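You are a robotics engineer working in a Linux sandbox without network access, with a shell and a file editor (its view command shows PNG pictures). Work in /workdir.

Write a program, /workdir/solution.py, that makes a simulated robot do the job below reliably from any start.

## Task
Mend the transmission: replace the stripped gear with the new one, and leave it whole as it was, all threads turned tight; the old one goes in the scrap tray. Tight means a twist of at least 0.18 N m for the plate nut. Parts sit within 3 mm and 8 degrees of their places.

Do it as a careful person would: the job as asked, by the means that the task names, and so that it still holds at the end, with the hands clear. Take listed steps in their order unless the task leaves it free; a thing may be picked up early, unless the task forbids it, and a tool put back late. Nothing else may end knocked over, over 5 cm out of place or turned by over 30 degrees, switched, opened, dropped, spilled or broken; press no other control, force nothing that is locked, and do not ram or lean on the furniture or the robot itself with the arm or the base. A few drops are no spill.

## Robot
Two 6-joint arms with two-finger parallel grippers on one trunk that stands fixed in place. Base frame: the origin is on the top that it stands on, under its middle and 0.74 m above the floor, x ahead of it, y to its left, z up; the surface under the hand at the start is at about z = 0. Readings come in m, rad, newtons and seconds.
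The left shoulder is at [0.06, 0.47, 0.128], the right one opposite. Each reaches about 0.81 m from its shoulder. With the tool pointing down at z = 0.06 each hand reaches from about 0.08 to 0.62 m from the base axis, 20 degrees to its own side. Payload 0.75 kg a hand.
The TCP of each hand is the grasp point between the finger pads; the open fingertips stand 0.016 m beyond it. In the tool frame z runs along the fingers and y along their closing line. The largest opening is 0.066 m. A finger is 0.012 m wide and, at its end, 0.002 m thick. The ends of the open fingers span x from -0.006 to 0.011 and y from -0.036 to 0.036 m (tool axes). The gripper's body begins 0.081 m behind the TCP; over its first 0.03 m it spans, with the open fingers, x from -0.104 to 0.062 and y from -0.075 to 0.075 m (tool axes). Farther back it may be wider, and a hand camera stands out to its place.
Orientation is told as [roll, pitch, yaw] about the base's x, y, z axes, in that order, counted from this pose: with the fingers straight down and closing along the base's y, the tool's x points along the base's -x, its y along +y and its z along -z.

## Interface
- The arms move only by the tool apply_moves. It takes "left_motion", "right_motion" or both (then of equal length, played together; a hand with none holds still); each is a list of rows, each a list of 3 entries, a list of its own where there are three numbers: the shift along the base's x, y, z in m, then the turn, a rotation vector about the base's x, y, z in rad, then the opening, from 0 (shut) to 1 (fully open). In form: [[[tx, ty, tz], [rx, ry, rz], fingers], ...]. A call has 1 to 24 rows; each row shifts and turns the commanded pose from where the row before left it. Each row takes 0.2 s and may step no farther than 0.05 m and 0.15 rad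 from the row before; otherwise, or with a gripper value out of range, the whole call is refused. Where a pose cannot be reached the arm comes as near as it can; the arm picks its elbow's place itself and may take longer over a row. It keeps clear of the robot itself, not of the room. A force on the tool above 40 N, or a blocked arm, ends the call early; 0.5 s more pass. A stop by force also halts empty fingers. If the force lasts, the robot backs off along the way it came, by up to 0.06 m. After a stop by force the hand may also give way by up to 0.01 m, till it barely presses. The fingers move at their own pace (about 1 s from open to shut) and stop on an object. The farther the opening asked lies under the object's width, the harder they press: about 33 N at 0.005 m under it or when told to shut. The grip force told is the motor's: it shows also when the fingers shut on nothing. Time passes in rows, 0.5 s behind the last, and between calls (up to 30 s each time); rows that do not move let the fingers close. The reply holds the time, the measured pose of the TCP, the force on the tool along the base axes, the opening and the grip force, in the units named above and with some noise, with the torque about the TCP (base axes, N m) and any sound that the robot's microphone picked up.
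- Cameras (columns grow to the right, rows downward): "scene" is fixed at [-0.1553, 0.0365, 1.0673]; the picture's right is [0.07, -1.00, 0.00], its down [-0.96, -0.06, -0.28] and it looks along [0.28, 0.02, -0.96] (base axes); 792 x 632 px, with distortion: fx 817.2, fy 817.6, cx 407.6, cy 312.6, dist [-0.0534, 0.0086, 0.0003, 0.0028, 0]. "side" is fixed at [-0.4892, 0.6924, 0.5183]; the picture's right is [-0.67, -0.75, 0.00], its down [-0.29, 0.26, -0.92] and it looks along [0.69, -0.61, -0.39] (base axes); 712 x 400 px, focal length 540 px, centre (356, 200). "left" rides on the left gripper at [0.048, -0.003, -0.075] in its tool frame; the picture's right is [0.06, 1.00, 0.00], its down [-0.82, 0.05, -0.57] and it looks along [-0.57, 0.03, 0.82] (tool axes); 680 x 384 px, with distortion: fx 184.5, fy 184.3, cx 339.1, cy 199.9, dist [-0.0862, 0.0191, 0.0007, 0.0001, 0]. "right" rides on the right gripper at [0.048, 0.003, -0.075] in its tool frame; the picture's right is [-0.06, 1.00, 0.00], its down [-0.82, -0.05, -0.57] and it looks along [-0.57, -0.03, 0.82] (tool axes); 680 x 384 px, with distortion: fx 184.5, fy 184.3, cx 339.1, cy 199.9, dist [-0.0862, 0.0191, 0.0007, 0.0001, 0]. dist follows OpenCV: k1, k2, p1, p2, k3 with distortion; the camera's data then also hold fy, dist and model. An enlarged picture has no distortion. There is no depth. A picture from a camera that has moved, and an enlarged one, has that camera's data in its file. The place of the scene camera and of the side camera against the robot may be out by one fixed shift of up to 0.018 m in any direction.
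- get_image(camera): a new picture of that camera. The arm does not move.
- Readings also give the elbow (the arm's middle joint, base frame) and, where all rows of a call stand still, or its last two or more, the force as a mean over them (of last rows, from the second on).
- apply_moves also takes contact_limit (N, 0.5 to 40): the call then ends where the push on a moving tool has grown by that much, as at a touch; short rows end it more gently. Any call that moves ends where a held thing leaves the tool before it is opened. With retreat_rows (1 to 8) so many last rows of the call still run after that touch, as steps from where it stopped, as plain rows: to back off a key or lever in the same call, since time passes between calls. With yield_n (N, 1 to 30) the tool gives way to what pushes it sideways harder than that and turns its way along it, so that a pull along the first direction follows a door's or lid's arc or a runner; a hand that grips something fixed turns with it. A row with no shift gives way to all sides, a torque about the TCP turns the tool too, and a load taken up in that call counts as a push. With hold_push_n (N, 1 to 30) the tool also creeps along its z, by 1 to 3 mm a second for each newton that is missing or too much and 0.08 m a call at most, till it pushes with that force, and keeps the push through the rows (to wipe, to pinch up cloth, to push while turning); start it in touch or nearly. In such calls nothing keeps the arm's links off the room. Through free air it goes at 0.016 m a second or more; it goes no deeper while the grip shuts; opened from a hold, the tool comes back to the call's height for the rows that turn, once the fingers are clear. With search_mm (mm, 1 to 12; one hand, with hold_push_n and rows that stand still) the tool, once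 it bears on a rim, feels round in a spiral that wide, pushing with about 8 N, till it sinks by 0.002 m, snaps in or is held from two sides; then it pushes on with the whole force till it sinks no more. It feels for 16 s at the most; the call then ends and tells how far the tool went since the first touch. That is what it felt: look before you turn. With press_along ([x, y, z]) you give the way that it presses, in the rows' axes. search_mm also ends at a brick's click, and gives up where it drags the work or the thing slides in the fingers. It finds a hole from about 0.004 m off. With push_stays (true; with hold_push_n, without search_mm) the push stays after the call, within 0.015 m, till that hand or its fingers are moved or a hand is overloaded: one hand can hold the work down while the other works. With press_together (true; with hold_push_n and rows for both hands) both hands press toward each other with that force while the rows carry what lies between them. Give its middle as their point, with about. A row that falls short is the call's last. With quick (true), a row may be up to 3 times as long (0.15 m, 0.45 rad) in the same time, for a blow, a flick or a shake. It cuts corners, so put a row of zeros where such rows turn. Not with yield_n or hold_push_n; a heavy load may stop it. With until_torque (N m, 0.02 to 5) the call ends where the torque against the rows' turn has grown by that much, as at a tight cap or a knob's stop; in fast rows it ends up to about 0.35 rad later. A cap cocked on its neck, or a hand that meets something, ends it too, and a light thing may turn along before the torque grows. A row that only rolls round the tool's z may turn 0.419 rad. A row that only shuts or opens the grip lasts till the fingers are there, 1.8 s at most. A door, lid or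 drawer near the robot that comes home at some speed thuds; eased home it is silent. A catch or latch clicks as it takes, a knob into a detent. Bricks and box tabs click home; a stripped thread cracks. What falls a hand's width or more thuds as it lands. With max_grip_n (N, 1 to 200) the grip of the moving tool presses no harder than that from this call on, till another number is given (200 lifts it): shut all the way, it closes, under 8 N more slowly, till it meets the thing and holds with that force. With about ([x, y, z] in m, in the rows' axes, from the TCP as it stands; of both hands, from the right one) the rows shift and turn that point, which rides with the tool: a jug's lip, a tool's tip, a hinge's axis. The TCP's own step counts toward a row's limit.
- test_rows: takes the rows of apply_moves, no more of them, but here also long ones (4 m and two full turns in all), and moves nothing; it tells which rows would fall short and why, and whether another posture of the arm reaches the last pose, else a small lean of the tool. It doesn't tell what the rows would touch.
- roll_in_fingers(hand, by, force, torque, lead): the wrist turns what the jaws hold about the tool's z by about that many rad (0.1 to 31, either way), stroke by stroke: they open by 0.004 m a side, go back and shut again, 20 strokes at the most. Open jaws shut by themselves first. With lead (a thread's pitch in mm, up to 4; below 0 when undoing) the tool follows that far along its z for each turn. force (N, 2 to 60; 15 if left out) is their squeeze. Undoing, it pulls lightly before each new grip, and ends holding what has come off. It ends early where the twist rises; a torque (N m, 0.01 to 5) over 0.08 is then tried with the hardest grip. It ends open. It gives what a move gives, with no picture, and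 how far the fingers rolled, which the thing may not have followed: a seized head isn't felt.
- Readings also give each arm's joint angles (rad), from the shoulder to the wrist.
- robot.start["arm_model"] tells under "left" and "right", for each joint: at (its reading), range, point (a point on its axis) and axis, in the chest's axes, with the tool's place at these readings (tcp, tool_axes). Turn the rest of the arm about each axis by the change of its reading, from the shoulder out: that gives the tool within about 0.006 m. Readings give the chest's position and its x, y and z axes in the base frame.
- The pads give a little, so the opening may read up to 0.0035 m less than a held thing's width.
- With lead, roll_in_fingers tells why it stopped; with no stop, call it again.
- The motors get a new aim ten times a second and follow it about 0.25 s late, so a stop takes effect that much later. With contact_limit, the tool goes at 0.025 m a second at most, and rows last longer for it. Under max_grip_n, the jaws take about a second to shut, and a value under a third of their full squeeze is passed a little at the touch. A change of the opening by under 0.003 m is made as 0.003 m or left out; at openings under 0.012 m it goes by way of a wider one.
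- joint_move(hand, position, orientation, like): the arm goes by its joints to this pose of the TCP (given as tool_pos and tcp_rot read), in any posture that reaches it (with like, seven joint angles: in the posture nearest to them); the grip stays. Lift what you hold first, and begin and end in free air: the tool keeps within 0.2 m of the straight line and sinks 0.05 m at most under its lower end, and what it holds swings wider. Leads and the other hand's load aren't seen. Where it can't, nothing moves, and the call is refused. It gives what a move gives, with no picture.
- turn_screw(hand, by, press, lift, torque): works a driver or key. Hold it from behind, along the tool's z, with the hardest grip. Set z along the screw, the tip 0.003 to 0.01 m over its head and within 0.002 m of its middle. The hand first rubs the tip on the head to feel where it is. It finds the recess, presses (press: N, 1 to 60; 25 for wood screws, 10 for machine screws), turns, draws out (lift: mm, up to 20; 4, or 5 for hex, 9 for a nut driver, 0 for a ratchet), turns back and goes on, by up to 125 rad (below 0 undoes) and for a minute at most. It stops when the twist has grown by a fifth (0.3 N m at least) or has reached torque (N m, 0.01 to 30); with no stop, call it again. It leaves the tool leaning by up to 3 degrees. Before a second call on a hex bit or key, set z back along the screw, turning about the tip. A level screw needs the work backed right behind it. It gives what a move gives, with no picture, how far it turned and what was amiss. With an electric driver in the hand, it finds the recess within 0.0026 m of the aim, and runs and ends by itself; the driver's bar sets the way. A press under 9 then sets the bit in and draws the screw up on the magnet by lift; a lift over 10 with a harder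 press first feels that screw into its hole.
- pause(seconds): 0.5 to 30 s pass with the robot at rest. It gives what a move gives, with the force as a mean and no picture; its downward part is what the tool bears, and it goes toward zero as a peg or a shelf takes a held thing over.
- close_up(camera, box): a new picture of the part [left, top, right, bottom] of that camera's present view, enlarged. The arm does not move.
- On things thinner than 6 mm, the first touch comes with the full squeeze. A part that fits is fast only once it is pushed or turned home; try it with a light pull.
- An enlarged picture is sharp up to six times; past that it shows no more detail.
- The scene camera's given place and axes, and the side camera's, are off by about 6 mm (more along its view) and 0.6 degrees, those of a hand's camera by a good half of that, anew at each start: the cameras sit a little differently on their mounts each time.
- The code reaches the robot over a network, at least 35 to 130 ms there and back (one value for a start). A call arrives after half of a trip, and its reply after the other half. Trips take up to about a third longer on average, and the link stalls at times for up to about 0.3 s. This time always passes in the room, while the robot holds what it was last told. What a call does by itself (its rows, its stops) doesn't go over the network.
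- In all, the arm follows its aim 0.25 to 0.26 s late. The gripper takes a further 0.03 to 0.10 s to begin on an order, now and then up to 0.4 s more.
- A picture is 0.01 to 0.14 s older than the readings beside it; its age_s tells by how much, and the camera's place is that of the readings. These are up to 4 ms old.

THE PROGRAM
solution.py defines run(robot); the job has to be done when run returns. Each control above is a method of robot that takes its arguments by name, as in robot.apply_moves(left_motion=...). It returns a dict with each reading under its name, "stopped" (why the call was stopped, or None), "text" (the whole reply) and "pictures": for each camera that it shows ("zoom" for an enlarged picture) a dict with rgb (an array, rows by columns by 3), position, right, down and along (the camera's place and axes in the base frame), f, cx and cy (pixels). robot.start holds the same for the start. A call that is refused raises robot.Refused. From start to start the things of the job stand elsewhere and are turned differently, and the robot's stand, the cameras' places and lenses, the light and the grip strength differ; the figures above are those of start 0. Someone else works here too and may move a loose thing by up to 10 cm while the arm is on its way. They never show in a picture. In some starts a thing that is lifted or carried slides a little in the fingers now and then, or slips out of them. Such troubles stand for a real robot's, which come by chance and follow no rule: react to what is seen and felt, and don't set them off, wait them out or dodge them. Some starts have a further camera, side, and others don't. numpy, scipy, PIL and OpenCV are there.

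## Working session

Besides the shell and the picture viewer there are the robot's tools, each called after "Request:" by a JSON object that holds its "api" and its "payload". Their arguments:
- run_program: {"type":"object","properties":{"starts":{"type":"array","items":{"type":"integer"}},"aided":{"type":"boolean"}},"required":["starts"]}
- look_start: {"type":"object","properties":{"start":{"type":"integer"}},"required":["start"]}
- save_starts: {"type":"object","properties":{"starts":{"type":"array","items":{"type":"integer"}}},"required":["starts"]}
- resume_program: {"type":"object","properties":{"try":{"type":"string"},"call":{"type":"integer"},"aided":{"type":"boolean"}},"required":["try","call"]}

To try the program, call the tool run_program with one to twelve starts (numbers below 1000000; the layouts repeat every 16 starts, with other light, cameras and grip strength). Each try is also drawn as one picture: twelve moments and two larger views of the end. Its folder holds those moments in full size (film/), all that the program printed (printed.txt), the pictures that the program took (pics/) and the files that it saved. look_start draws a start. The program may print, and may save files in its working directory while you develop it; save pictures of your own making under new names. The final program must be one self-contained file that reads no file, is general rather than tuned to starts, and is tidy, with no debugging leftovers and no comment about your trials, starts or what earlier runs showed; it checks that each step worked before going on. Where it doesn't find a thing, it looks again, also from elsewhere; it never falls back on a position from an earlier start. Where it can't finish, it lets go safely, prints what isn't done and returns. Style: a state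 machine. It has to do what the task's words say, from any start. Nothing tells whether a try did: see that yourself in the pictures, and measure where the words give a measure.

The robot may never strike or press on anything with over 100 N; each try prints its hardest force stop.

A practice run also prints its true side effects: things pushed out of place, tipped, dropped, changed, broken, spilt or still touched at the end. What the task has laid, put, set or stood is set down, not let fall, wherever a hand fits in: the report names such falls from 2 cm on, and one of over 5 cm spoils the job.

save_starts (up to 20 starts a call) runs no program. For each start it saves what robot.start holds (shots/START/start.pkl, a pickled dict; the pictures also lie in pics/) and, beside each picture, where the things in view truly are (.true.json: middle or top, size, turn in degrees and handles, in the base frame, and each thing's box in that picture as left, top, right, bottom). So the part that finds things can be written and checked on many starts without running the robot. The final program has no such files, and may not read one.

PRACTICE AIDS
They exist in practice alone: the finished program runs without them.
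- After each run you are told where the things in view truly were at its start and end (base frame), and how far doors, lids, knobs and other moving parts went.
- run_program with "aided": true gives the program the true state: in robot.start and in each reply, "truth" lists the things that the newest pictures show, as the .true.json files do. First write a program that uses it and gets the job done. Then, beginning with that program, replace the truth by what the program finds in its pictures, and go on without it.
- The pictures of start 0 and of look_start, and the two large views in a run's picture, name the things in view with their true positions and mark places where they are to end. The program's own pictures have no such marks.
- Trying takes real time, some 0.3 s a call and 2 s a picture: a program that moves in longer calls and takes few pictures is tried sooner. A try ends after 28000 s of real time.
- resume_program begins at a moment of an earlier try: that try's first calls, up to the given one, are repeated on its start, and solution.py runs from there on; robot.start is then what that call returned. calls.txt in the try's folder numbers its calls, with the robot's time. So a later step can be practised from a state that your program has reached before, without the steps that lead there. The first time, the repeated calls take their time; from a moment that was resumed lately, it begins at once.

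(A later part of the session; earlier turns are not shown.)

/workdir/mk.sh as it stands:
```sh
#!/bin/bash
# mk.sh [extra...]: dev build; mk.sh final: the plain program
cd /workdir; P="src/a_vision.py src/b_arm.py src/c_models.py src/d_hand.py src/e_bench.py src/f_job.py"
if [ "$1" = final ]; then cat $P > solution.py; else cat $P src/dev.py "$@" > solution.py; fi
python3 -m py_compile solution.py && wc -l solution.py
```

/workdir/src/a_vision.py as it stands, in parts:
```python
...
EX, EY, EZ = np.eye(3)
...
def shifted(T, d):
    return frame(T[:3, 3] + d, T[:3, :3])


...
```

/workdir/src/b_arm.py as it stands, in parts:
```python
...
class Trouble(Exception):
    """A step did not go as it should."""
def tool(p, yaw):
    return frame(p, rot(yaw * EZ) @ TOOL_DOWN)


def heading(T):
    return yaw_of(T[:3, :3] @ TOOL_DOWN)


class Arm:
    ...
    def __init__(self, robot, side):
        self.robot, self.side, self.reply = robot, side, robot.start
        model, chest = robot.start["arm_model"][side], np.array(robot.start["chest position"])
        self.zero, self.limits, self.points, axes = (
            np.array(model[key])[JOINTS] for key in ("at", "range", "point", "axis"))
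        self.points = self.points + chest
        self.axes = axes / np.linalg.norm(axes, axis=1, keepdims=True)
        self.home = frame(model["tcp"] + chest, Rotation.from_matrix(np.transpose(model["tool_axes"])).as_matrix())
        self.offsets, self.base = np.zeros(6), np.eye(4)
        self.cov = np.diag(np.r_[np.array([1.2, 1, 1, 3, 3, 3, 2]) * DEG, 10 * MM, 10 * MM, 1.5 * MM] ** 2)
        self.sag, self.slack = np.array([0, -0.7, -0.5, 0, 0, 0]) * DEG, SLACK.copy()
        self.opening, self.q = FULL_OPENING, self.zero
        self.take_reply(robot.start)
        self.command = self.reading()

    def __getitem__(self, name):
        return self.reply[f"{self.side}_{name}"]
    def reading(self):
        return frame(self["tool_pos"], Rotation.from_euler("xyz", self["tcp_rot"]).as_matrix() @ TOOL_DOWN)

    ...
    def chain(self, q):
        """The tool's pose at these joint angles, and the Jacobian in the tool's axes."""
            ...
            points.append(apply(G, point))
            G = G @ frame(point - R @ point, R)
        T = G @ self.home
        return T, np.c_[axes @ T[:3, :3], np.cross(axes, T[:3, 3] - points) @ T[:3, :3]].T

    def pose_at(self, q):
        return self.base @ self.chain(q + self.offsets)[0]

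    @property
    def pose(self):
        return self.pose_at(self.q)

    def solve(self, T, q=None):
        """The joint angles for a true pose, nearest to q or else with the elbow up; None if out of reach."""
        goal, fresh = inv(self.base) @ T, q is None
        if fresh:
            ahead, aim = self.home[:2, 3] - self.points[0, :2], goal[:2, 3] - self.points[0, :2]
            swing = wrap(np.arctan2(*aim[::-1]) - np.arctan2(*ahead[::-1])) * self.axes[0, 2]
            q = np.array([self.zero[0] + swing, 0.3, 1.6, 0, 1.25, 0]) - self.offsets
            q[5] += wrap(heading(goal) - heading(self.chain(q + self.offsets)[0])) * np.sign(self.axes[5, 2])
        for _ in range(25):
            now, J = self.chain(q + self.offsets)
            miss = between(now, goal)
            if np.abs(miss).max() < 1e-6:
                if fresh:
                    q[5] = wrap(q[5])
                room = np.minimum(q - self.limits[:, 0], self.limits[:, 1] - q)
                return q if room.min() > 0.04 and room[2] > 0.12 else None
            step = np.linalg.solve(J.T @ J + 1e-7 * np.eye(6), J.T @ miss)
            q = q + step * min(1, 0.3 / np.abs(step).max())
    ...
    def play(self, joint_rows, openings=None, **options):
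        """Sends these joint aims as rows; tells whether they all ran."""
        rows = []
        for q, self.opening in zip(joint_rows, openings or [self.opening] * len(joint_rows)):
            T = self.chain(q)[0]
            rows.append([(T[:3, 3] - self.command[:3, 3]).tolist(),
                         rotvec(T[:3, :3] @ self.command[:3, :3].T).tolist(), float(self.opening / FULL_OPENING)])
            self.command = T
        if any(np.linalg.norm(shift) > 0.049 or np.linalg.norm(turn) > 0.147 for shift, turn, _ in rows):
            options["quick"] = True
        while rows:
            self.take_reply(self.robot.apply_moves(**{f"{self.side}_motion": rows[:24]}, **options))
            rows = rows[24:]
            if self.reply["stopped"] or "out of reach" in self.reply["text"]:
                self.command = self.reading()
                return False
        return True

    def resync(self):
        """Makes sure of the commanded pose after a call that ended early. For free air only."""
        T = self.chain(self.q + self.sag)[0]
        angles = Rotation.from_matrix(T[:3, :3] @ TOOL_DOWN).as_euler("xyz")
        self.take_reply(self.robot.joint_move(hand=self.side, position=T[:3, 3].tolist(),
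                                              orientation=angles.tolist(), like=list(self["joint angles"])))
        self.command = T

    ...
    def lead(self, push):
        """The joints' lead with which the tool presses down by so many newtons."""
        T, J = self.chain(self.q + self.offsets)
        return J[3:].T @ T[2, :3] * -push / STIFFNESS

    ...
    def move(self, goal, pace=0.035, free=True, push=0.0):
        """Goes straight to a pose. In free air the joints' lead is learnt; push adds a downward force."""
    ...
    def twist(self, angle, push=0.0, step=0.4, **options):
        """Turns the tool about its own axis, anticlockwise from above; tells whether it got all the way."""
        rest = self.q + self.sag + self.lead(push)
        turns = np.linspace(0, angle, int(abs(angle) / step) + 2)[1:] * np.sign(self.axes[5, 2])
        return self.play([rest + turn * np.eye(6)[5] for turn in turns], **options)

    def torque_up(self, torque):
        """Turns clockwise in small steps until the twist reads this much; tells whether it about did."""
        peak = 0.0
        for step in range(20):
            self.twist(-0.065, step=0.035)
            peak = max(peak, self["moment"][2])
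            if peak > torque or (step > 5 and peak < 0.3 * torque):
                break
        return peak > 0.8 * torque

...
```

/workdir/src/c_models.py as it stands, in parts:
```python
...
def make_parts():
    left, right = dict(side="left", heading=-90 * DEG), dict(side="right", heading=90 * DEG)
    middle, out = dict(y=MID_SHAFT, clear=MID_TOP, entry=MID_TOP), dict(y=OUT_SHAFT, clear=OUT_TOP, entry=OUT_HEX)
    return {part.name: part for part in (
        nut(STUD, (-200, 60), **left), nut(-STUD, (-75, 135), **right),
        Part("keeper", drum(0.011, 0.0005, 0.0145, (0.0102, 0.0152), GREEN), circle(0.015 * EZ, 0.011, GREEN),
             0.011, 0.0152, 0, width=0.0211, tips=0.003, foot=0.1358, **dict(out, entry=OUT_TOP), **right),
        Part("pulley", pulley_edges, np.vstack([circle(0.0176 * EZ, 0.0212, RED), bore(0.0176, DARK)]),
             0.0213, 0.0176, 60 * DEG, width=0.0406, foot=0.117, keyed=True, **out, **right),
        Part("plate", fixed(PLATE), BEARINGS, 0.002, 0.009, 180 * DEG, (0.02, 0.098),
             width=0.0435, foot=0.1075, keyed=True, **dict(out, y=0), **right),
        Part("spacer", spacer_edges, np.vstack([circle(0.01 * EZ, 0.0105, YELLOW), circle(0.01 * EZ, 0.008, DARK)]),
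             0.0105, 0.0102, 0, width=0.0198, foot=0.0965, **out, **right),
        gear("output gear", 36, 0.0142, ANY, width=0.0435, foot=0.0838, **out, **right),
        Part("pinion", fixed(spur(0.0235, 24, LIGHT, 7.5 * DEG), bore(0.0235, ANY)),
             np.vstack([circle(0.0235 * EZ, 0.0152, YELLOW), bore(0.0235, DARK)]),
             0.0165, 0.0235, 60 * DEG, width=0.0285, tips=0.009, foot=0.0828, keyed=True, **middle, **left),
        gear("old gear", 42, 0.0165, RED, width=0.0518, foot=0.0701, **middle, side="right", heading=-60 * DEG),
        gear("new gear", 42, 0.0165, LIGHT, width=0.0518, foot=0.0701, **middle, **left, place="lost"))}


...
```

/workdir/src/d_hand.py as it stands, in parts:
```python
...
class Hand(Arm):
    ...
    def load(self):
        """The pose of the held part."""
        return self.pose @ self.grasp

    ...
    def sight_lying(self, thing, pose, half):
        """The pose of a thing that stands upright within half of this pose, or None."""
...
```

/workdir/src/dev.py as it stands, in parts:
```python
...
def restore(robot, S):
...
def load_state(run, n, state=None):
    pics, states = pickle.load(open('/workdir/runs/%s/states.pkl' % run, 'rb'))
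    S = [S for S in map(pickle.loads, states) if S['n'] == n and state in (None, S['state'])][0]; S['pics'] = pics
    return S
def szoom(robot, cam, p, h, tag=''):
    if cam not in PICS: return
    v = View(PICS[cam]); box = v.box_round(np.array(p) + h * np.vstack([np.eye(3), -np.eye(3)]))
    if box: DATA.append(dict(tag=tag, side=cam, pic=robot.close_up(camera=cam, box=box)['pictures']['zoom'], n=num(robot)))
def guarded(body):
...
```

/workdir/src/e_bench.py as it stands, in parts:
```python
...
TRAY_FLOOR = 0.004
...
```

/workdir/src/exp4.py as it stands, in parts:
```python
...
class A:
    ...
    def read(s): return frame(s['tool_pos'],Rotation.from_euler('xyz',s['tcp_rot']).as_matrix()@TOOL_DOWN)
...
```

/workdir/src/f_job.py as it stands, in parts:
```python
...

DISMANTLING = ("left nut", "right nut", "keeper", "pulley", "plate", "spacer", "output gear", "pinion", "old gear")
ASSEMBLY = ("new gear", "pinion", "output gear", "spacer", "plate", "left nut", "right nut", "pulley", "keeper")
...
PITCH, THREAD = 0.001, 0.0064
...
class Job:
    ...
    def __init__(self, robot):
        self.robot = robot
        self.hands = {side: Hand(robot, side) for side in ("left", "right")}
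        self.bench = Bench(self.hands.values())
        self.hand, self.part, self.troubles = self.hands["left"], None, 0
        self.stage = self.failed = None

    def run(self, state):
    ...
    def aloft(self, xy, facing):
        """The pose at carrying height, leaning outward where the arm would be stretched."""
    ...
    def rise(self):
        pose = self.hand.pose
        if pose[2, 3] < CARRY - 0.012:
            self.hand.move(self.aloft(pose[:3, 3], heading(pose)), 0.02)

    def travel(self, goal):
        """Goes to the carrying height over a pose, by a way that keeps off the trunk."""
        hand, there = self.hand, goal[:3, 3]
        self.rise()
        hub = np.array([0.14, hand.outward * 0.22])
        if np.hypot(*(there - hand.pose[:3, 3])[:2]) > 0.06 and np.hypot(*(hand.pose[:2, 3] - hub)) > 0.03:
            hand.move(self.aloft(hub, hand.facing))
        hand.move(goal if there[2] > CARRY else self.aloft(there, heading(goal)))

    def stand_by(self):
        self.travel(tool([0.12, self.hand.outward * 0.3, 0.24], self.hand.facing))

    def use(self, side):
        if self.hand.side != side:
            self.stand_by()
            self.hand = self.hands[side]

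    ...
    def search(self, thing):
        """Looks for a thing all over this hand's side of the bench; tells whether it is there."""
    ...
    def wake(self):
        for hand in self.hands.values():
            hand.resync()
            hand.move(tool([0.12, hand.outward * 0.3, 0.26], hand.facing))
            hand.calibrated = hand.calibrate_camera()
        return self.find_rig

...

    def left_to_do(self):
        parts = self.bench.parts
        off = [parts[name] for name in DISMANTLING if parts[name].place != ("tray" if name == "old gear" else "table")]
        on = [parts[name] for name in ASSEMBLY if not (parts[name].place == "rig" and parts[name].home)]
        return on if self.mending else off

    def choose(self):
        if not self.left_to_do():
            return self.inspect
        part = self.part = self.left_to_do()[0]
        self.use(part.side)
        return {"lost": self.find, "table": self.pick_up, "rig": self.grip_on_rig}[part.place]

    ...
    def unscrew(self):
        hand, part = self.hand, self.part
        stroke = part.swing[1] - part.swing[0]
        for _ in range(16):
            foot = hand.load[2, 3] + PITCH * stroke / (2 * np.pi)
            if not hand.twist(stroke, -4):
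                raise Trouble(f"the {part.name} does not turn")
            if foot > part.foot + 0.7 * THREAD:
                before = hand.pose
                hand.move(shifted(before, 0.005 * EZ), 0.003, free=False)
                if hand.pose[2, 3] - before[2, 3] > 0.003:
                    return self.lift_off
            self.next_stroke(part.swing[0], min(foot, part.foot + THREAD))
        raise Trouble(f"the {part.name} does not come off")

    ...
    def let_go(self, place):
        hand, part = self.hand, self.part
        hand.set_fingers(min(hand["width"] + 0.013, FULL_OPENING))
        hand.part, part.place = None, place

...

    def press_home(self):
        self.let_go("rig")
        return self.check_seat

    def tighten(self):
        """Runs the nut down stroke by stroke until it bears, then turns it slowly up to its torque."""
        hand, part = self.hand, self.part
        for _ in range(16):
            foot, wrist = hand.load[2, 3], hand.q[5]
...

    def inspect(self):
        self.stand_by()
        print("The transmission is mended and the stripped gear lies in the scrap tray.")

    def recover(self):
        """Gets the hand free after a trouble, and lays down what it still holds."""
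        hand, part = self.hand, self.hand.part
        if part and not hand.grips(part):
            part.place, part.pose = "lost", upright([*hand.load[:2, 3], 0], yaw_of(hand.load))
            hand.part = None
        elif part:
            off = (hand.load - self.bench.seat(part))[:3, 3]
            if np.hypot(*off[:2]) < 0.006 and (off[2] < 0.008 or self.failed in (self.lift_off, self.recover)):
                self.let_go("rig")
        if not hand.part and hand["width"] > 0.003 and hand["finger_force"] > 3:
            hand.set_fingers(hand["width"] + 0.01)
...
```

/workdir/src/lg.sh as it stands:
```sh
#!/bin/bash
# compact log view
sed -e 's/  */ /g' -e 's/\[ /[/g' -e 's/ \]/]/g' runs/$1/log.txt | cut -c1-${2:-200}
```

```bash
cd /workdir; src/lg.sh 015_start1 260 | grep -A7 '^766\|^869' | cut -c1-200; grep -h -o "heard: [a-z, ]*" runs/*/log.txt | sort | uniq -c
cat > src/run.py <<'E'
def body(robot):
    S = load_state('015_start1', 936, 'press_home'); job = restore(robot, S); hand, part = job.hand, job.part
    for push in (8, 12, 16, 20, 24, 28, 32):
        hand.play([hand.q + hand.sag + hand.lead(push)] * 3)
    szoom(robot, 'side', [.14,.036,.14], .03)
    for push in (0, -4, -8, -12, -16, -20, -24, -28, -32):
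        hand.play([hand.q + hand.sag + hand.lead(push)] * 3)
        if hand.load[2,3] > .14: break
run=guarded(body)
E
./mk.sh src/run.py
```

```text
766 l twist<tighten t826 [140.2 147. 141.6] [-0.2 -0. -40.9] load [140.1 147. 116.5] [-0.2 -0.1 -11.2] lag [-1.5 -2. 5.] F [-0.2, -2.3, 1.1] Mz -0.09 w 0.0224 33.2 ['stopped in row 7 (left hand): the 
767 l set_fingers<let_go<next_stroke t828 [138.9 146.5 142.3] [-0.2 -0. -40.1] load [138.7 146.5 117.2] [-0.3 -0.1 -10.4] lag [0.1 -1.7 6.3] F [0.2, 0.5, -4.5] Mz 0.01 w 0.0355 0.0 
768 l next_stroke<tighten t829 [140. 144.4 144.5] [-0.7 -0.9 60.8] lag [-0.4 -1.6 -0.] F [-1.1, 3.1, -1.5] Mz 0.02 w 0.0355 0.1 
769 l settle<next_stroke<tighten t830 [137.1 141.5 146.2] [-0.5 0.5 60.4] lag [-0.7 0.6 2.9] F [1.4, -5.0, 0.7] Mz 0.01 w 0.0355 0.0 
770 l settle<next_stroke<tighten t831 [137.5 143.3 143.4] [-0.3 0.3 59.9] lag [0.5 1.7 -1.5] F [0.4, -3.2, 2.2] Mz -0.03 w 0.0355 0.1 
771 l settle<next_stroke<tighten t832 [139.6 144.3 141.6] [-0.3 0.4 59.8] lag [0.1 2.5 -1.8] F [-0.5, -3.8, 1.5] Mz -0.02 w 0.0355 0.0 
772 l settle<next_stroke<tighten t832 [140.1 146.8 141.1] [-0.1 -0.3 59.8] lag [-1.7 3.1 -1.9] F [1.2, -3.4, 0.6] Mz 0.03 w 0.0355 0.1 
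773 l set_fingers<shut_on<next_stroke t834 [140.9 146.6 141.] [-0.2 -0.3 59.9] lag [-1.4 -1.9 3.1] F [0.1, 1.8, 0.0] Mz -0.02 w 0.0237 32.6 
--
869 r twist<tighten t995 [140.6 -26.4 143.2] [0.3 0.2 83.8] load [140.5 -26.2 116.3] [-0.2 0.4 38.7] lag [-0.3 4.1 6.2] F [-0.5, -4.3, 2.1] Mz -0.12 w 0.023 33.0 ['stopped in row 4 (right hand): the t
870 r set_fingers<let_go<next_stroke t996 [140.3 -23.3 145.3] [0.5 -0.6 85.1] load [140.1 -22.8 118.3] [0.5 0. 39.9] lag [-0.3 1. 7.5] F [0.0, 0.8, -2.3] Mz -0.03 w 0.0358 0.0 
871 r next_stroke<tighten t997 [137.6 -21.8 146.3] [0. -1.6 136.7] lag [0.5 -1. 1.5] F [-0.8, -0.8, -2.0] Mz 0.02 w 0.0358 0.0 
872 r settle<next_stroke<tighten t998 [140.6 -23.7 144.2] [-0.1 -0.6 135.7] lag [-1.3 -2.2 -0.7] F [0.7, 4.2, 0.2] Mz -0.03 w 0.0358 0.0 
873 r settle<next_stroke<tighten t999 [139.4 -26. 139.8] [0.2 -0.3 135.6] lag [-0.4 -1.7 0.6] F [1.5, 4.0, 0.8] Mz -0.01 w 0.0358 0.1 
874 r set_fingers<shut_on<next_stroke t1000 [140.5 -25. 140.] [-0.1 -0.5 135.9] lag [-0.5 -1. 3.1] F [0.5, 4.9, 0.0] Mz 0.04 w 0.0224 33.3 
875 r twist<torque_up<tighten t1001 [140.5 -25. 140.] [-0.1 -0.5 134.] load [140.8 -25.2 116.5] [0. 0. 88.1] lag [0.5 -0. 3.3] F [-0.5, -4.5, -1.0] Mz 0.18 w 0.0224 33.1 
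876 r twist<torque_up<tighten t1002 [140.3 -24.9 140.] [-0.1 -0.4 132.3] load [140.6 -25.1 116.5] [-0.1 0. 86.5] lag [0.7 -0. 3.3] F [0.1, 1.3, -0.2] Mz 0.24 w 0.0224 32.9 
      1 heard: pop
      1 heard: thud
1667 solution.py
```

Request:
{"api": "resume_program", "payload": {"try": "015_start1", "call": 936}}

```text
start 1: the program ran to its end; ended at 1083 s after 17 calls; force stops 0; side effects: gearbox keeper is still touched; picture: runs/016_start1/film.png
truly, at the start (base frame, m): lower sleeve middle [0.14, 0.036, 0.077], turned -90.0 degrees; new gear middle [0.131, 0.242, 0.006], turned -10.0 degrees; brass pinion middle [0.14, 0.074, 0.094], turned -90.0 degrees; output gear middle [0.14, 0.036, 0.09], turned -90.0 degrees; bearing plate middle [0.14, 0.06, 0.112], turned -90.0 degrees; output pulley middle [0.14, 0.036, 0.126], turned -90.0 degrees; plate nut middle [0.14, 0.146, 0.127], turned -90.0 degrees; plate nut middle [0.14, -0.026, 0.127], turned -90.0 degrees; shaft keeper middle [0.14, 0.036, 0.144], turned -90.0 degrees; stripped gear middle [0.14, 0.074, 0.076], turned -90.0 degrees; scrap tray top [0.225, -0.22, 0.004], turned -90.0 degrees; leaflet middle [0.292, 0.328, 0.133], turned -90.0 degrees; scrap tray middle [0.225, -0.22, 0.013], turned -90.0 degrees; pine blank middle [0.4, -0.24, 0.01], turned 91.0 degrees; cordless driver middle [0.533, 0.187, 0.028], turned 90.0 degrees; driver chuck middle [0.45, 0.281, 0.028], turned to 0.0 degrees (shut 0.0, open 360.0)
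truly, at the end (base frame, m): lower sleeve middle [0.14, 0.036, 0.077], turned -90.0 degrees; new gear middle [0.14, 0.074, 0.076], turned 86.0 degrees; brass pinion middle [0.14, 0.074, 0.094], turned -90.0 degrees; output gear middle [0.14, 0.036, 0.09], turned -150.0 degrees; bearing plate middle [0.139, 0.059, 0.112], turned -90.0 degrees; output pulley middle [0.14, 0.035, 0.126], turned -89.0 degrees; plate nut middle [0.14, 0.146, 0.127], turned -173.0 degrees; plate nut middle [0.14, -0.026, 0.127], turned 12.0 degrees; shaft keeper middle [0.14, 0.036, 0.144], turned -91.0 degrees; stripped gear middle [0.225, -0.22, 0.01], turned -29.0 degrees; scrap tray top [0.225, -0.219, 0.004], turned -90.0 degrees; leaflet middle [0.292, 0.328, 0.133], turned -90.0 degrees; scrap tray middle [0.225, -0.219, 0.013], turned -90.0 degrees; driver chuck middle [0.45, 0.281, 0.028], turned to 0.0 degrees (shut 0.0, open 360.0); pine blank middle [0.4, -0.24, 0.01], turned 91.0 degrees; cordless driver middle [0.533, 0.187, 0.028], turned 90.0 degrees
truly, parts that move: driver chuck turns from 0 (shut) to 360 (open) degrees: 0 at the start, 0 to 0 on the way, 0 at the end
calls 953 real 20 s
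```

```bash
cd /workdir; src/lg.sh 016_start1 260 | sed -e 's/load \(\[[^]]*\]\) \[[^]]*\]/load \1/'
```

```text
936 r restore<body t1065 [141.3 36.1 155.6] [0. -1.2 90.] load [141.5 37. 135.7] lag [-1.9 -2.3 -1.9] F [2.3, 8.8, 9.8] Mz 0.0 w 0.0211 33.0 
937 r body t1066 [141.3 36.1 155.6] [0. -1.3 90.] load [141.5 36.9 135.8] lag [-1.1 -1.3 -2.1] F [0.4, 5.4, 7.1] Mz 0.01 w 0.0211 33.6 
938 r body t1067 [141.3 36.3 155.6] [0.1 -1.5 90.] load [141.4 37.2 135.8] lag [-1.3 -2. -4.9] F [0.9, 5.6, 11.5] Mz 0.0 w 0.0211 32.9 
939 r body t1068 [141.4 36.6 155.5] [0. -1.9 90.] load [141.5 37.7 135.6] lag [-1.4 -2.6 -7.9] F [1.0, 4.6, 13.0] Mz -0.03 w 0.0211 32.9 
940 r body t1069 [141.3 36.5 155.3] [-0. -2.2 89.9] load [141.5 37.7 135.4] lag [-1.3 -2.8 -10.9] F [1.1, 4.3, 14.5] Mz 0.03 w 0.0211 32.3 
941 r body t1070 [141.3 36.2 154.8] [-0.1 -2.3 89.9] load [141.4 37.4 134.9] lag [-1.3 -3.4 -13.4] F [0.8, 5.4, 16.2] Mz 0.05 w 0.0211 33.0 ['heard: snap']
942 r body t1072 [141.2 36.2 154.6] [-0.2 -2.5 89.9] load [141.4 37.5 134.8] lag [-1.5 -4.3 -16.8] F [0.2, 1.6, 15.9] Mz 0.03 w 0.0211 33.0 
943 r body t1073 [141.3 36.3 154.6] [-0.2 -2.8 89.9] load [141.5 37.7 134.7] lag [-1.6 -5. -19.9] F [0.8, 5.1, 20.1] Mz 0.04 w 0.0211 33.0 
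945 r body t1074 [141.2 36.3 154.7] [-0.2 -2.8 90.] load [141.4 37.7 134.8] lag [-0.9 -0.6 3.9] F [-1.0, -4.4, -0.2] Mz 0.0 w 0.0211 33.0 
946 r body t1075 [141.2 36.1 154.8] [-0.2 -2.8 90.] load [141.4 37.5 134.9] lag [-0.8 -0.1 6.9] F [0.3, -0.8, 0.7] Mz 0.04 w 0.0211 32.8 
947 r body t1076 [141.2 36.1 154.8] [-0.2 -2.8 90.] load [141.4 37.5 134.9] lag [-0.8 0.2 10.] F [-1.5, -5.9, -7.4] Mz 0.01 w 0.0211 33.0 
948 r body t1077 [141.1 36.2 154.8] [-0.2 -2.8 90.] load [141.3 37.5 134.9] lag [-0.6 0.5 13.] F [0.2, -1.3, -5.1] Mz 0.03 w 0.0211 32.7 
949 r body t1078 [141.2 36.6 154.7] [-0.3 -2.9 90.] load [141.4 38. 134.8] lag [-0.7 0.9 16.1] F [2.2, 4.8, -0.4] Mz 0.05 w 0.0211 33.2 
950 r body t1080 [141.2 36.5 155.] [-0.3 -2.9 90.] load [141.4 37.9 135.1] lag [-0.6 1.7 19.] F [0.5, 1.3, -9.1] Mz 0.02 w 0.0211 33.0 
951 r body t1081 [141.2 36.5 155.] [-0.3 -2.9 90.1] load [141.4 37.9 135.1] lag [-0.5 2. 22.4] F [1.0, 2.8, -8.7] Mz 0.04 w 0.0211 32.5 
952 r body t1082 [141.2 36.7 154.9] [-0.3 -3. 90.1] load [141.4 38.1 135.1] lag [-0.5 2.4 25.4] F [0.4, -2.3, -14.1] Mz 0.02 w 0.0208 33.0 
953 r body t1083 [141.2 36.7 154.9] [-0.3 -3. 90.1] load [141.4 38.2 135.1] lag [-0.4 2.9 28.5] F [0.6, 0.8, -11.2] Mz 0.02 w 0.0208 33.2 
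```

```bash
cd /workdir; python3 - <<'E'
p='src/f_job.py'; s=open(p).read()
def rep(a,b):
    global s
    assert a in s, a
    s=s.replace(a,b)
rep('''    def press_home(self):
        self.let_go("rig")
''','''    def press_home(self):
        """Lets the part go on its seat; the keeper is first pushed until it snaps in, and tried with a pull."""
        if self.part.name == "keeper":
            self.hand.press(30)
            if self.hand.lifts():
                raise Trouble("the keeper does not hold")
        self.let_go("rig")
''')
rep('''            if foot > part.foot + 0.7 * THREAD:
                before = hand.pose
                hand.move(shifted(before, 0.005 * EZ), 0.003, free=False)
                if hand.pose[2, 3] - before[2, 3] > 0.003:
                    return self.lift_off
''','''            if foot > part.foot + 0.7 * THREAD and hand.lifts():
                return self.lift_off
''')
rep('''            self.hand.move(self.aloft(pose[:3, 3], heading(pose)), 0.02)
''','''            self.hand.move(self.aloft(pose[:3, 3], heading(pose)), 0.02)
        if self.hand.adrift:
            self.hand.resync()
''')
rep('''        self.rise()
        hand.resync()
        if hand.part:''','''        self.rise()
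        if hand.part:''')
rep('''    @property
    def mending(self):
        return self.bench.parts["old gear"].place == "tray"

    def left_to_do(self):
        parts = self.bench.parts
        off = [parts[name] for name in DISMANTLING if parts[name].place != ("tray" if name == "old gear" else "table")]
        on = [parts[name] for name in ASSEMBLY if not (parts[name].place == "rig" and parts[name].home)]
        return on if self.mending else off

    def choose(self):
        if not self.left_to_do():
            return self.inspect
''','''    def left_to_do(self):
        parts = self.bench.parts
        scrap = [parts["old gear"]] if parts["old gear"].place != "tray" else []
        if self.mending:
            return scrap + [parts[name] for name in ASSEMBLY if not parts[name].home]
        return [parts[name] for name in DISMANTLING if parts[name].place != "table"] + scrap

    def choose(self):
        self.mending = self.mending or not self.left_to_do()
        if not self.left_to_do():
            return self.inspect
''')
rep('''"output gear", "pinion", "old gear")''','''"output gear", "pinion")''')
rep('''        self.stage = self.failed = None
''','''        self.stage, self.failed, self.mending = None, None, False
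''')
rep('''    def inspect(self):
        self.stand_by()
        print(''','''    def inspect(self):
        """Makes sure that the stripped gear still lies in the tray, and takes the hands away."""
        tray, old = self.bench.tray, self.bench.parts["old gear"]
        self.use(old.side)
        hand = self.hand
        self.travel(tool(old.pose[:3, 3], old.heading))
        found = hand.sight_lying(tray, tray.pose, 0.02)
        if found is None and self.search(tray):
            found = tray.pose
            self.travel(tool(found[:3, 3], old.heading))
        if found is None or hand.sight_lying(old, shifted(found, TRAY_FLOOR * EZ), 0.04) is None:
            old.place = "lost"
            raise Trouble("the stripped gear is not in the scrap tray")
        self.stand_by()
        print(''')
rep('''            hand.resync()
            hand.move(tool([0.12''','''            hand.resync()
            hand.move(tool([0.12''')
open(p,'w').write(s)
p='src/c_models.py'; s=open(p).read()
rep('''**left, place="lost"))}''','''**left,
             place="lost", home=False))}''')
open(p,'w').write(s)
p='src/b_arm.py'; s=open(p).read()
rep('''        self.command = self.reading()

''','''        self.command, self.adrift = self.reading(), True

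''')
rep('''                self.command = self.reading()
                return False''','''                # The arm holds on where it is, and the lead that bears its weight is only roughly known.
                self.command, self.adrift = self.chain(self.q + self.sag)[0], True
                return False''')
rep('''        self.command = T

    def path''','''        self.command, self.adrift = T, False

    def path''')
rep('''    def torque_up(self''','''    def lifts(self):
        """Pulls lightly; tells whether the held part comes up."""
        before = self.pose
        self.move(shifted(before, 0.005 * EZ), 0.003, free=False)
        return self.pose[2, 3] - before[2, 3] > 0.003

    def press(self, force):
        """Presses down harder and harder, until something snaps in or the push reads this much."""
        rest = self.q + self.sag
        for push in range(12, 80, 6):
            if not self.play([rest + self.lead(push)] * 2) or "snap" in self.reply["text"] or self.pushed > force:
                break
        self.play([rest] * 3)

    def torque_up(self''')
rep("self.twist(-0.065, step=0.035)","self.twist(-0.085, step=0.045)")
open(p,'w').write(s)
E
grep -h "stopped" runs/0*/log.txt | cut -c1-330 | head -30
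```

```text
181 r move<reach<take t448 [141.1  -4.8 163.6] [-4.8 -0.3 -7.5] lag [ -4.2  81.6 -14.1] F [0.3, -0.5, 8.8] Mz 0.07 w 0.0646 0.1 ['stops so far: 1, the hardest at 46 N', 'stopped in row 3 (right hand): the force on the tool passed its limit at 46 N (the readings are from after the stop); the commanded pose is now the measured one
182 r move<reach<take t449 [136.2  -4.  165. ] [ -6.8  -1.3 -15.9] lag [  0.7  80.8 -15.1] F [-0.2, 0.0, 8.8] Mz -0.02 w 0.0643 0.1 ['stops so far: 2, the hardest at 46 N', 'stopped in row 3 (right hand): the force on the tool passed its limit at 45 N (the readings are from after the stop); the commanded pose is now the measured
185 r move<settle<reach<take t450 [129.6  -0.7 162.6] [ -8.2  -2.7 -24.3] lag [  7.5  78.5 -11.9] F [1.0, 7.3, 2.8] Mz 0.0 w 0.064 0.2 ['stops so far: 3, the hardest at 46 N', 'stopped in row 3 (right hand): the force on the tool passed its limit at 46 N (the readings are from after the stop); the commanded pose is now the measu
186 r move<settle<reach<take t451 [124.5   1.5 163.4] [ -8.9  -4.2 -32.3] lag [ 15.   76.  -12.5] F [-0.1, 1.5, 8.5] Mz -0.09 w 0.0643 0.0 ['stops so far: 4, the hardest at 46 N', 'stopped in row 3 (right hand): the force on the tool passed its limit at 46 N (the readings are from after the stop); the commanded pose is now the m
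187 r move<settle<reach<take t452 [120.6   3.5 164.2] [ -9.3  -5.6 -38.8] lag [ 19.9  75.4 -13. ] F [-0.7, 1.8, 8.6] Mz -0.06 w 0.065 0.1 ['stops so far: 5, the hardest at 46 N', 'stopped in row 3 (right hand): the force on the tool passed its limit at 45 N (the readings are from after the stop); the commanded pose is now the me
188 r move<settle<reach<take t453 [117.    5.8 164.6] [ -9.4  -6.8 -44.4] lag [ 23.4  73.  -13.2] F [0.9, 8.7, 3.0] Mz -0.02 w 0.0646 0.1 ['stops so far: 6, the hardest at 56 N', 'stopped in row 3 (right hand): the force on the tool passed its limit at 56 N (the readings are from after the stop); the commanded pose is now the me
189 r move<settle<reach<take t454 [113.8   8.9 164. ] [ -9.3  -8.  -50.1] lag [ 26.6  70.3 -12.6] F [0.0, 7.3, 2.2] Mz 0.01 w 0.0624 0.0 ['stops so far: 7, the hardest at 56 N', 'stopped in row 3 (right hand): the force on the tool passed its limit at 56 N (the readings are from after the stop); the commanded pose is now the mea
190 r move<settle<reach<take t455 [109.2  13.1 162.2] [ -8.9  -8.8 -54. ] lag [ 31.3  66.  -10.9] F [0.8, 9.8, 2.8] Mz 0.0 w 0.0637 0.1 ['stops so far: 8, the hardest at 56 N', 'stopped in row 3 (right hand): the force on the tool passed its limit at 55 N (the readings are from after the stop); the commanded pose is now the meas
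191 r move<settle<reach<take t456 [105.   19.2 161.3] [ -7.8  -8.8 -58.5] lag [ 35.6  59.7 -10. ] F [-0.2, 11.0, 8.4] Mz -0.02 w 0.0656 0.1 ['stops so far: 9, the hardest at 56 N', 'stopped in row 3 (right hand): the force on the tool passed its limit at 44 N (the readings are from after the stop); the commanded pose is now the 
192 r move<settle<reach<take t457 [116.7  28.3 150.3] [ -6.9  -8.7 -61.2] lag [23.5 50.5  0.9] F [6.6, 26.6, -0.6] Mz 0.34 w 0.0637 6.4 ['stops so far: 10, the hardest at 56 N', 'stopped in row 3 (right hand): the force on the tool passed its limit at 40 N (the readings are from after the stop); the commanded pose is now the mea
193 r move<reach<take t459 [116.4  44.9 128.2] [ -3.1  -3.9 -64. ] lag [ 23.2  30.1 -33.6] F [-2.0, -7.8, -1.6] Mz -0.02 w 0.0659 0.1 ['stops so far: 11, the hardest at 58 N', 'stopped in row 9 (right hand): the force on the tool passed its limit at 58 N (the readings are from after the stop); the commanded pose is now the measu
195 r move<reach<take t461 [118.2  48.2 127.6] [ -3.   -3.7 -65.5] lag [ 21.8  31.  -34.5] F [0.8, 3.0, 4.3] Mz -0.11 w 0.065 0.0 ['stops so far: 12, the hardest at 58 N', 'stopped in row 6 (right hand): the force on the tool passed its limit at 40 N (the readings are from after the stop); the commanded pose is now the measured 
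196 r move<settle<reach<take t462 [118.9  48.1 127.3] [ -2.7  -3.7 -65.8] lag [ 20.6  26.8 -44.8] F [-0.1, -1.6, 0.3] Mz -0.01 w 0.0656 0.2 ['stops so far: 13, the hardest at 58 N', 'stopped in row 2 (right hand): the force on the tool passed its limit at 56 N (the readings are from after the stop); the commanded pose is now the
18 l move<settle<pick t515 [134.  237.3  25.5] [ -0.4  -1.2 -70.7] lag [ -7.3  31.9 -20.4] F [-0.5, 0.1, 0.5] Mz -0.01 w 0.0659 0.0 ['stops so far: 14, the hardest at 58 N', 'stopped in row 1 (left hand): the force on the tool passed its limit at 42 N (the readings are from after the stop); the commanded pose is now the measured
562 l pick_up t551 [ 28.7 218.6  50.1] [ -0.3  -0.6 -90.8] load [ 28.6 218.6  25.4] [ -0.5  -0.3 -30.1] lag [-1.8 -5.8  8.6] F [-0.2, -0.5, -0.7] Mz 0.02 w 0.0 26.1 ['stopped in row 4 (left hand): the held thing left the tool; the commanded pose is now the measured one']
!!!!! 562 pick_up the left arm was stopped: stopped in row 4 (left hand): the held thing left the tool; the commanded pose is now the measured one
735 l body t882 [139.9 148.7 138.7] [ -0.3   0.6 -72.7] load [139.9 148.6 114.6] [ 0.2 -0.5 94. ] lag [ 0.1 -3.8 12.1] F [-0.3, 1.4, -0.6] Mz -0.04 w 0.0368 0.1 ['fingers rolled: 12.811', 'strokes: 7', 'stopped: the twist at the wrist rose to the torque asked for']
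stopped: the twist at the wrist rose to the torque asked for
766 l twist<tighten t826 [140.2 147.  141.6] [ -0.2  -0.  -40.9] load [140.1 147.  116.5] [ -0.2  -0.1 -11.2] lag [-1.5 -2.   5. ] F [-0.2, -2.3, 1.1] Mz -0.09 w 0.0224 33.2 ['stopped in row 7 (left hand): the torque grew by the amount asked; the commanded pose is now the measured one']
869 r twist<tighten t995 [140.6 -26.4 143.2] [ 0.3  0.2 83.8] load [140.5 -26.2 116.3] [-0.2  0.4 38.7] lag [-0.3  4.1  6.2] F [-0.5, -4.3, 2.1] Mz -0.12 w 0.023 33.0 ['stopped in row 4 (right hand): the torque grew by the amount asked; the commanded pose is now the measured one']
```

```bash
cd /workdir; cat > src/run.py <<'E'
STOP=lambda job,name:name in('grip_on_rig','give_up') or job.troubles>2
E
./mk.sh src/run.py
```

```text
1688 solution.py
```

Request:
{"api": "run_program", "payload": {"starts": [0,3,10,12]}}

```text
start 0: the program ran to its end; ended at 33 s after 36 calls; force stops 0; side effects: none; picture: runs/017_start0/film.png
truly, at the start (base frame, m): new gear middle [-0.012, 0.256, 0.006], turned -105.0 degrees; brass pinion middle [0.14, 0.074, 0.094], turned -90.0 degrees; output gear middle [0.14, 0.036, 0.09], turned -90.0 degrees; bearing plate middle [0.14, 0.06, 0.112], turned -90.0 degrees; output pulley middle [0.14, 0.036, 0.126], turned -90.0 degrees; plate nut middle [0.14, 0.146, 0.127], turned -90.0 degrees; plate nut middle [0.14, -0.026, 0.127], turned -90.0 degrees; shaft keeper middle [0.14, 0.036, 0.144], turned -90.0 degrees; stripped gear middle [0.14, 0.074, 0.076], turned -90.0 degrees; scrap tray top [0.225, -0.22, 0.004], turned -90.0 degrees; leaflet middle [0.307, 0.302, 0.133], turned -91.0 degrees; scrap tray middle [0.225, -0.22, 0.013], turned -90.0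 degrees; pine blank middle [0.4, -0.24, 0.01], turned 91.0 degrees; wood screw middle [0.57, -0.09, 0.076], turned to 0.0 degrees (shut 0.0, open 3240.0); cordless driver middle [0.533, 0.188, 0.028], turned 90.0 degrees; pine blank middle [0.4, -0.35, 0.01], turned 83.0 degrees
truly, at the end (base frame, m): new gear middle [-0.012, 0.256, 0.006], turned -105.0 degrees; brass pinion middle [0.14, 0.074, 0.094], turned -90.0 degrees; output gear middle [0.14, 0.036, 0.09], turned -90.0 degrees; bearing plate middle [0.14, 0.06, 0.112], turned -90.0 degrees; output pulley middle [0.14, 0.036, 0.126], turned -90.0 degrees; plate nut middle [0.14, 0.146, 0.127], turned -90.0 degrees; plate nut middle [0.14, -0.026, 0.127], turned -90.0 degrees; shaft keeper middle [0.14, 0.036, 0.144], turned -90.0 degrees; stripped gear middle [0.14, 0.074, 0.076], turned -90.0 degrees; scrap tray top [0.225, -0.22, 0.004], turned -90.0 degrees; leaflet middle [0.307, 0.302, 0.133], turned -91.0 degrees; scrap tray middle [0.225, -0.22, 0.013], turned -90.0 degrees; pine blank middle [0.4, -0.35, 0.01], turned 83.0 degrees; pine blank middle [0.4, -0.24, 0.01], turned 91.0 degrees; driver chuck middle [0.45, 0.281, 0.028], turned to 0.0 degrees (shut 0.0, open 360.0)
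truly, parts that move: wood screw turns from 0 (shut) to 3240 (open) degrees: 0 at the start, 0 to 0 on the way, 0 at the end; driver chuck turns from 0 (shut) to 360 (open) degrees: 0 at the start, 0 to 0 on the way, 0 at the end
calls 37 real 32 s

start 3: the program ran to its end; ended at 36 s after 36 calls; force stops 0; side effects: none; picture: runs/017_start3/film.png
truly, at the start (base frame, m): new gear middle [0.077, 0.296, 0.006], turned 34.0 degrees; brass pinion middle [0.14, 0.074, 0.094], turned -90.0 degrees; output gear middle [0.14, 0.036, 0.09], turned -90.0 degrees; bearing plate middle [0.14, 0.06, 0.112], turned -90.0 degrees; output pulley middle [0.14, 0.036, 0.126], turned -90.0 degrees; plate nut middle [0.14, 0.146, 0.127], turned -90.0 degrees; plate nut middle [0.14, -0.026, 0.127], turned -90.0 degrees; shaft keeper middle [0.14, 0.036, 0.144], turned -90.0 degrees; stripped gear middle [0.14, 0.074, 0.076], turned -90.0 degrees; scrap tray top [0.225, -0.22, 0.004], turned -90.0 degrees; leaflet middle [0.29, 0.317, 0.133], turned -87.0 degrees; pine blank middle [0.4, -0.35, 0.01], turned 83.0 degrees; cordless driver middle [0.533, 0.187, 0.028], turned 90.0 degrees; pine blank middle [0.4, -0.24, 0.01], turned 91.0 degrees; wood screw middle [0.57, -0.21, 0.076], turned to 0.0 degrees (shut 0.0, open 3240.0); wood block middle [0.226, -0.7, 0.039], turned -125.0 degrees
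truly, at the end (base frame, m): new gear middle [0.077, 0.296, 0.006], turned 34.0 degrees; brass pinion middle [0.14, 0.074, 0.094], turned -90.0 degrees; output gear middle [0.14, 0.036, 0.09], turned -90.0 degrees; bearing plate middle [0.14, 0.06, 0.112], turned -90.0 degrees; output pulley middle [0.14, 0.036, 0.126], turned -90.0 degrees; plate nut middle [0.14, 0.146, 0.127], turned -90.0 degrees; plate nut middle [0.14, -0.026, 0.127], turned -90.0 degrees; shaft keeper middle [0.14, 0.036, 0.144], turned -90.0 degrees; stripped gear middle [0.14, 0.074, 0.076], turned -90.0 degrees; scrap tray top [0.225, -0.22, 0.004], turned -90.0 degrees; leaflet middle [0.29, 0.317, 0.133], turned -87.0 degrees; scrap tray middle [0.225, -0.22, 0.013], turned -90.0 degrees; pine blank middle [0.4, -0.35, 0.01], turned 83.0 degrees; pine blank middle [0.4, -0.24, 0.01], turned 91.0 degrees; driver chuck middle [0.45, 0.281, 0.028], turned to 0.0 degrees (shut 0.0, open 360.0); wood block middle [0.177, -0.666, 0.023], turned -125.0 degrees
truly, parts that move: wood screw turns from 0 (shut) to 3240 (open) degrees: 0 at the start, 0 to 0 on the way, 0 at the end; driver chuck turns from 0 (shut) to 360 (open) degrees: 0 at the start, 0 to 0 on the way, 0 at the end
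calls 37 real 35 s

start 10: the program ran to its end; ended at 35 s after 36 calls; force stops 0; side effects: none; picture: runs/017_start10/film.png
truly, at the start (base frame, m): new gear middle [-0.006, 0.241, 0.006], turned 58.0 degrees; brass pinion middle [0.14, 0.074, 0.094], turned -90.0 degrees; output gear middle [0.14, 0.036, 0.09], turned -90.0 degrees; bearing plate middle [0.14, 0.06, 0.112], turned -90.0 degrees; output pulley middle [0.14, 0.036, 0.126], turned -90.0 degrees; plate nut middle [0.14, 0.146, 0.127], turned -90.0 degrees; plate nut middle [0.14, -0.026, 0.127], turned -90.0 degrees; shaft keeper middle [0.14, 0.036, 0.144], turned -90.0 degrees; stripped gear middle [0.14, 0.074, 0.076], turned -90.0 degrees; scrap tray top [0.225, -0.22, 0.004], turned -90.0 degrees; pine blank middle [0.4, -0.35, 0.01], turned 83.0 degrees; leaflet middle [0.29, 0.339, 0.133], turned -86.0 degrees; pine blank middle [0.4, -0.24, 0.01], turned 91.0 degrees; cordless driver middle [0.533, 0.187, 0.028], turned 90.0 degrees; wood screw middle [0.57, -0.21, 0.076], turned to 0.0 degrees (shut 0.0, open 3240.0); wood block middle [0.226, -0.7, 0.039], turned -125.0 degrees
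truly, at the end (base frame, m): new gear middle [-0.006, 0.241, 0.006], turned 58.0 degrees; brass pinion middle [0.14, 0.074, 0.094], turned -90.0 degrees; output gear middle [0.14, 0.036, 0.09], turned -90.0 degrees; bearing plate middle [0.14, 0.06, 0.112], turned -90.0 degrees; output pulley middle [0.14, 0.036, 0.126], turned -90.0 degrees; plate nut middle [0.14, 0.146, 0.127], turned -90.0 degrees; plate nut middle [0.14, -0.026, 0.127], turned -90.0 degrees; shaft keeper middle [0.14, 0.036, 0.144], turned -90.0 degrees; stripped gear middle [0.14, 0.074, 0.076], turned -90.0 degrees; scrap tray top [0.225, -0.22, 0.004], turned -90.0 degrees; leaflet middle [0.29, 0.339, 0.133], turned -86.0 degrees; scrap tray middle [0.225, -0.22, 0.013], turned -90.0 degrees; pine blank middle [0.4, -0.35, 0.01], turned 83.0 degrees; pine blank middle [0.4, -0.24, 0.01], turned 91.0 degrees; driver chuck middle [0.45, 0.281, 0.028], turned to 0.0 degrees (shut 0.0, open 360.0); wood block middle [0.177, -0.666, 0.023], turned -125.0 degrees
truly, parts that move: wood screw turns from 0 (shut) to 3240 (open) degrees: 0 at the start, 0 to 0 on the way, 0 at the end; driver chuck turns from 0 (shut) to 360 (open) degrees: 0 at the start, 0 to 0 on the way, 0 at the end
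calls 37 real 35 s

start 12: the program ran to its end; ended at 41 s after 43 calls; force stops 0; side effects: none; picture: runs/017_start12/film.png
truly, at the start (base frame, m): lower sleeve middle [0.14, 0.036, 0.077], turned -90.0 degrees; new gear middle [0.101, 0.264, 0.006], turned 128.0 degrees; brass pinion middle [0.14, 0.074, 0.094], turned -90.0 degrees; output gear middle [0.14, 0.036, 0.09], turned -90.0 degrees; bearing plate middle [0.14, 0.06, 0.112], turned -90.0 degrees; output pulley middle [0.14, 0.036, 0.126], turned -90.0 degrees; plate nut middle [0.14, 0.146, 0.127], turned -90.0 degrees; plate nut middle [0.14, -0.026, 0.127], turned -90.0 degrees; shaft keeper middle [0.14, 0.036, 0.144], turned -90.0 degrees; stripped gear middle [0.14, 0.074, 0.076], turned -90.0 degrees; scrap tray top [0.231, -0.002, 0.004], turned 93.0 degrees; leaflet middle [0.295, 0.298, 0.133], turned -91.0 degrees; driver chuck middle [0.45, 0.281, 0.028], turned to 0.0 degrees (shut 0.0, open 360.0); cordless driver trigger middle [0.496, 0.187, 0.028], slid to -0.0 (shut 0.0, open 0.007); cordless driver middle [0.533, 0.187, 0.028], turned 90.0 degrees; pine blank middle [0.4, -0.35, 0.01], turned 83.0 degrees
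truly, at the end (base frame, m): lower sleeve middle [0.14, 0.036, 0.077], turned -90.0 degrees; new gear middle [0.101, 0.264, 0.006], turned 128.0 degrees; brass pinion middle [0.14, 0.074, 0.094], turned -90.0 degrees; output gear middle [0.14, 0.036, 0.09], turned -90.0 degrees; bearing plate middle [0.14, 0.06, 0.112], turned -90.0 degrees; output pulley middle [0.14, 0.036, 0.126], turned -90.0 degrees; plate nut middle [0.14, 0.146, 0.127], turned -90.0 degrees; plate nut middle [0.14, -0.026, 0.127], turned -90.0 degrees; shaft keeper middle [0.14, 0.036, 0.144], turned -90.0 degrees; stripped gear middle [0.14, 0.074, 0.076], turned -90.0 degrees; scrap tray top [0.231, -0.002, 0.004], turned 93.0 degrees; leaflet middle [0.295, 0.298, 0.133], turned -91.0 degrees; scrap tray middle [0.231, -0.002, 0.013], turned 93.0 degrees; pine blank middle [0.4, -0.35, 0.01], turned 83.0 degrees; pine blank middle [0.4, -0.24, 0.01], turned 91.0 degrees; driver chuck middle [0.45, 0.281, 0.028], turned to 0.0 degrees (shut 0.0, open 360.0)
truly, parts that move: driver chuck turns from 0 (shut) to 360 (open) degrees: 0 at the start, 0 to 0 on the way, 0 at the end; cordless driver trigger slides from 0 (shut) to 7 (open) mm: -0 at the start, -0 to -0 on the way, -0 at the end
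calls 44 real 40 s
```

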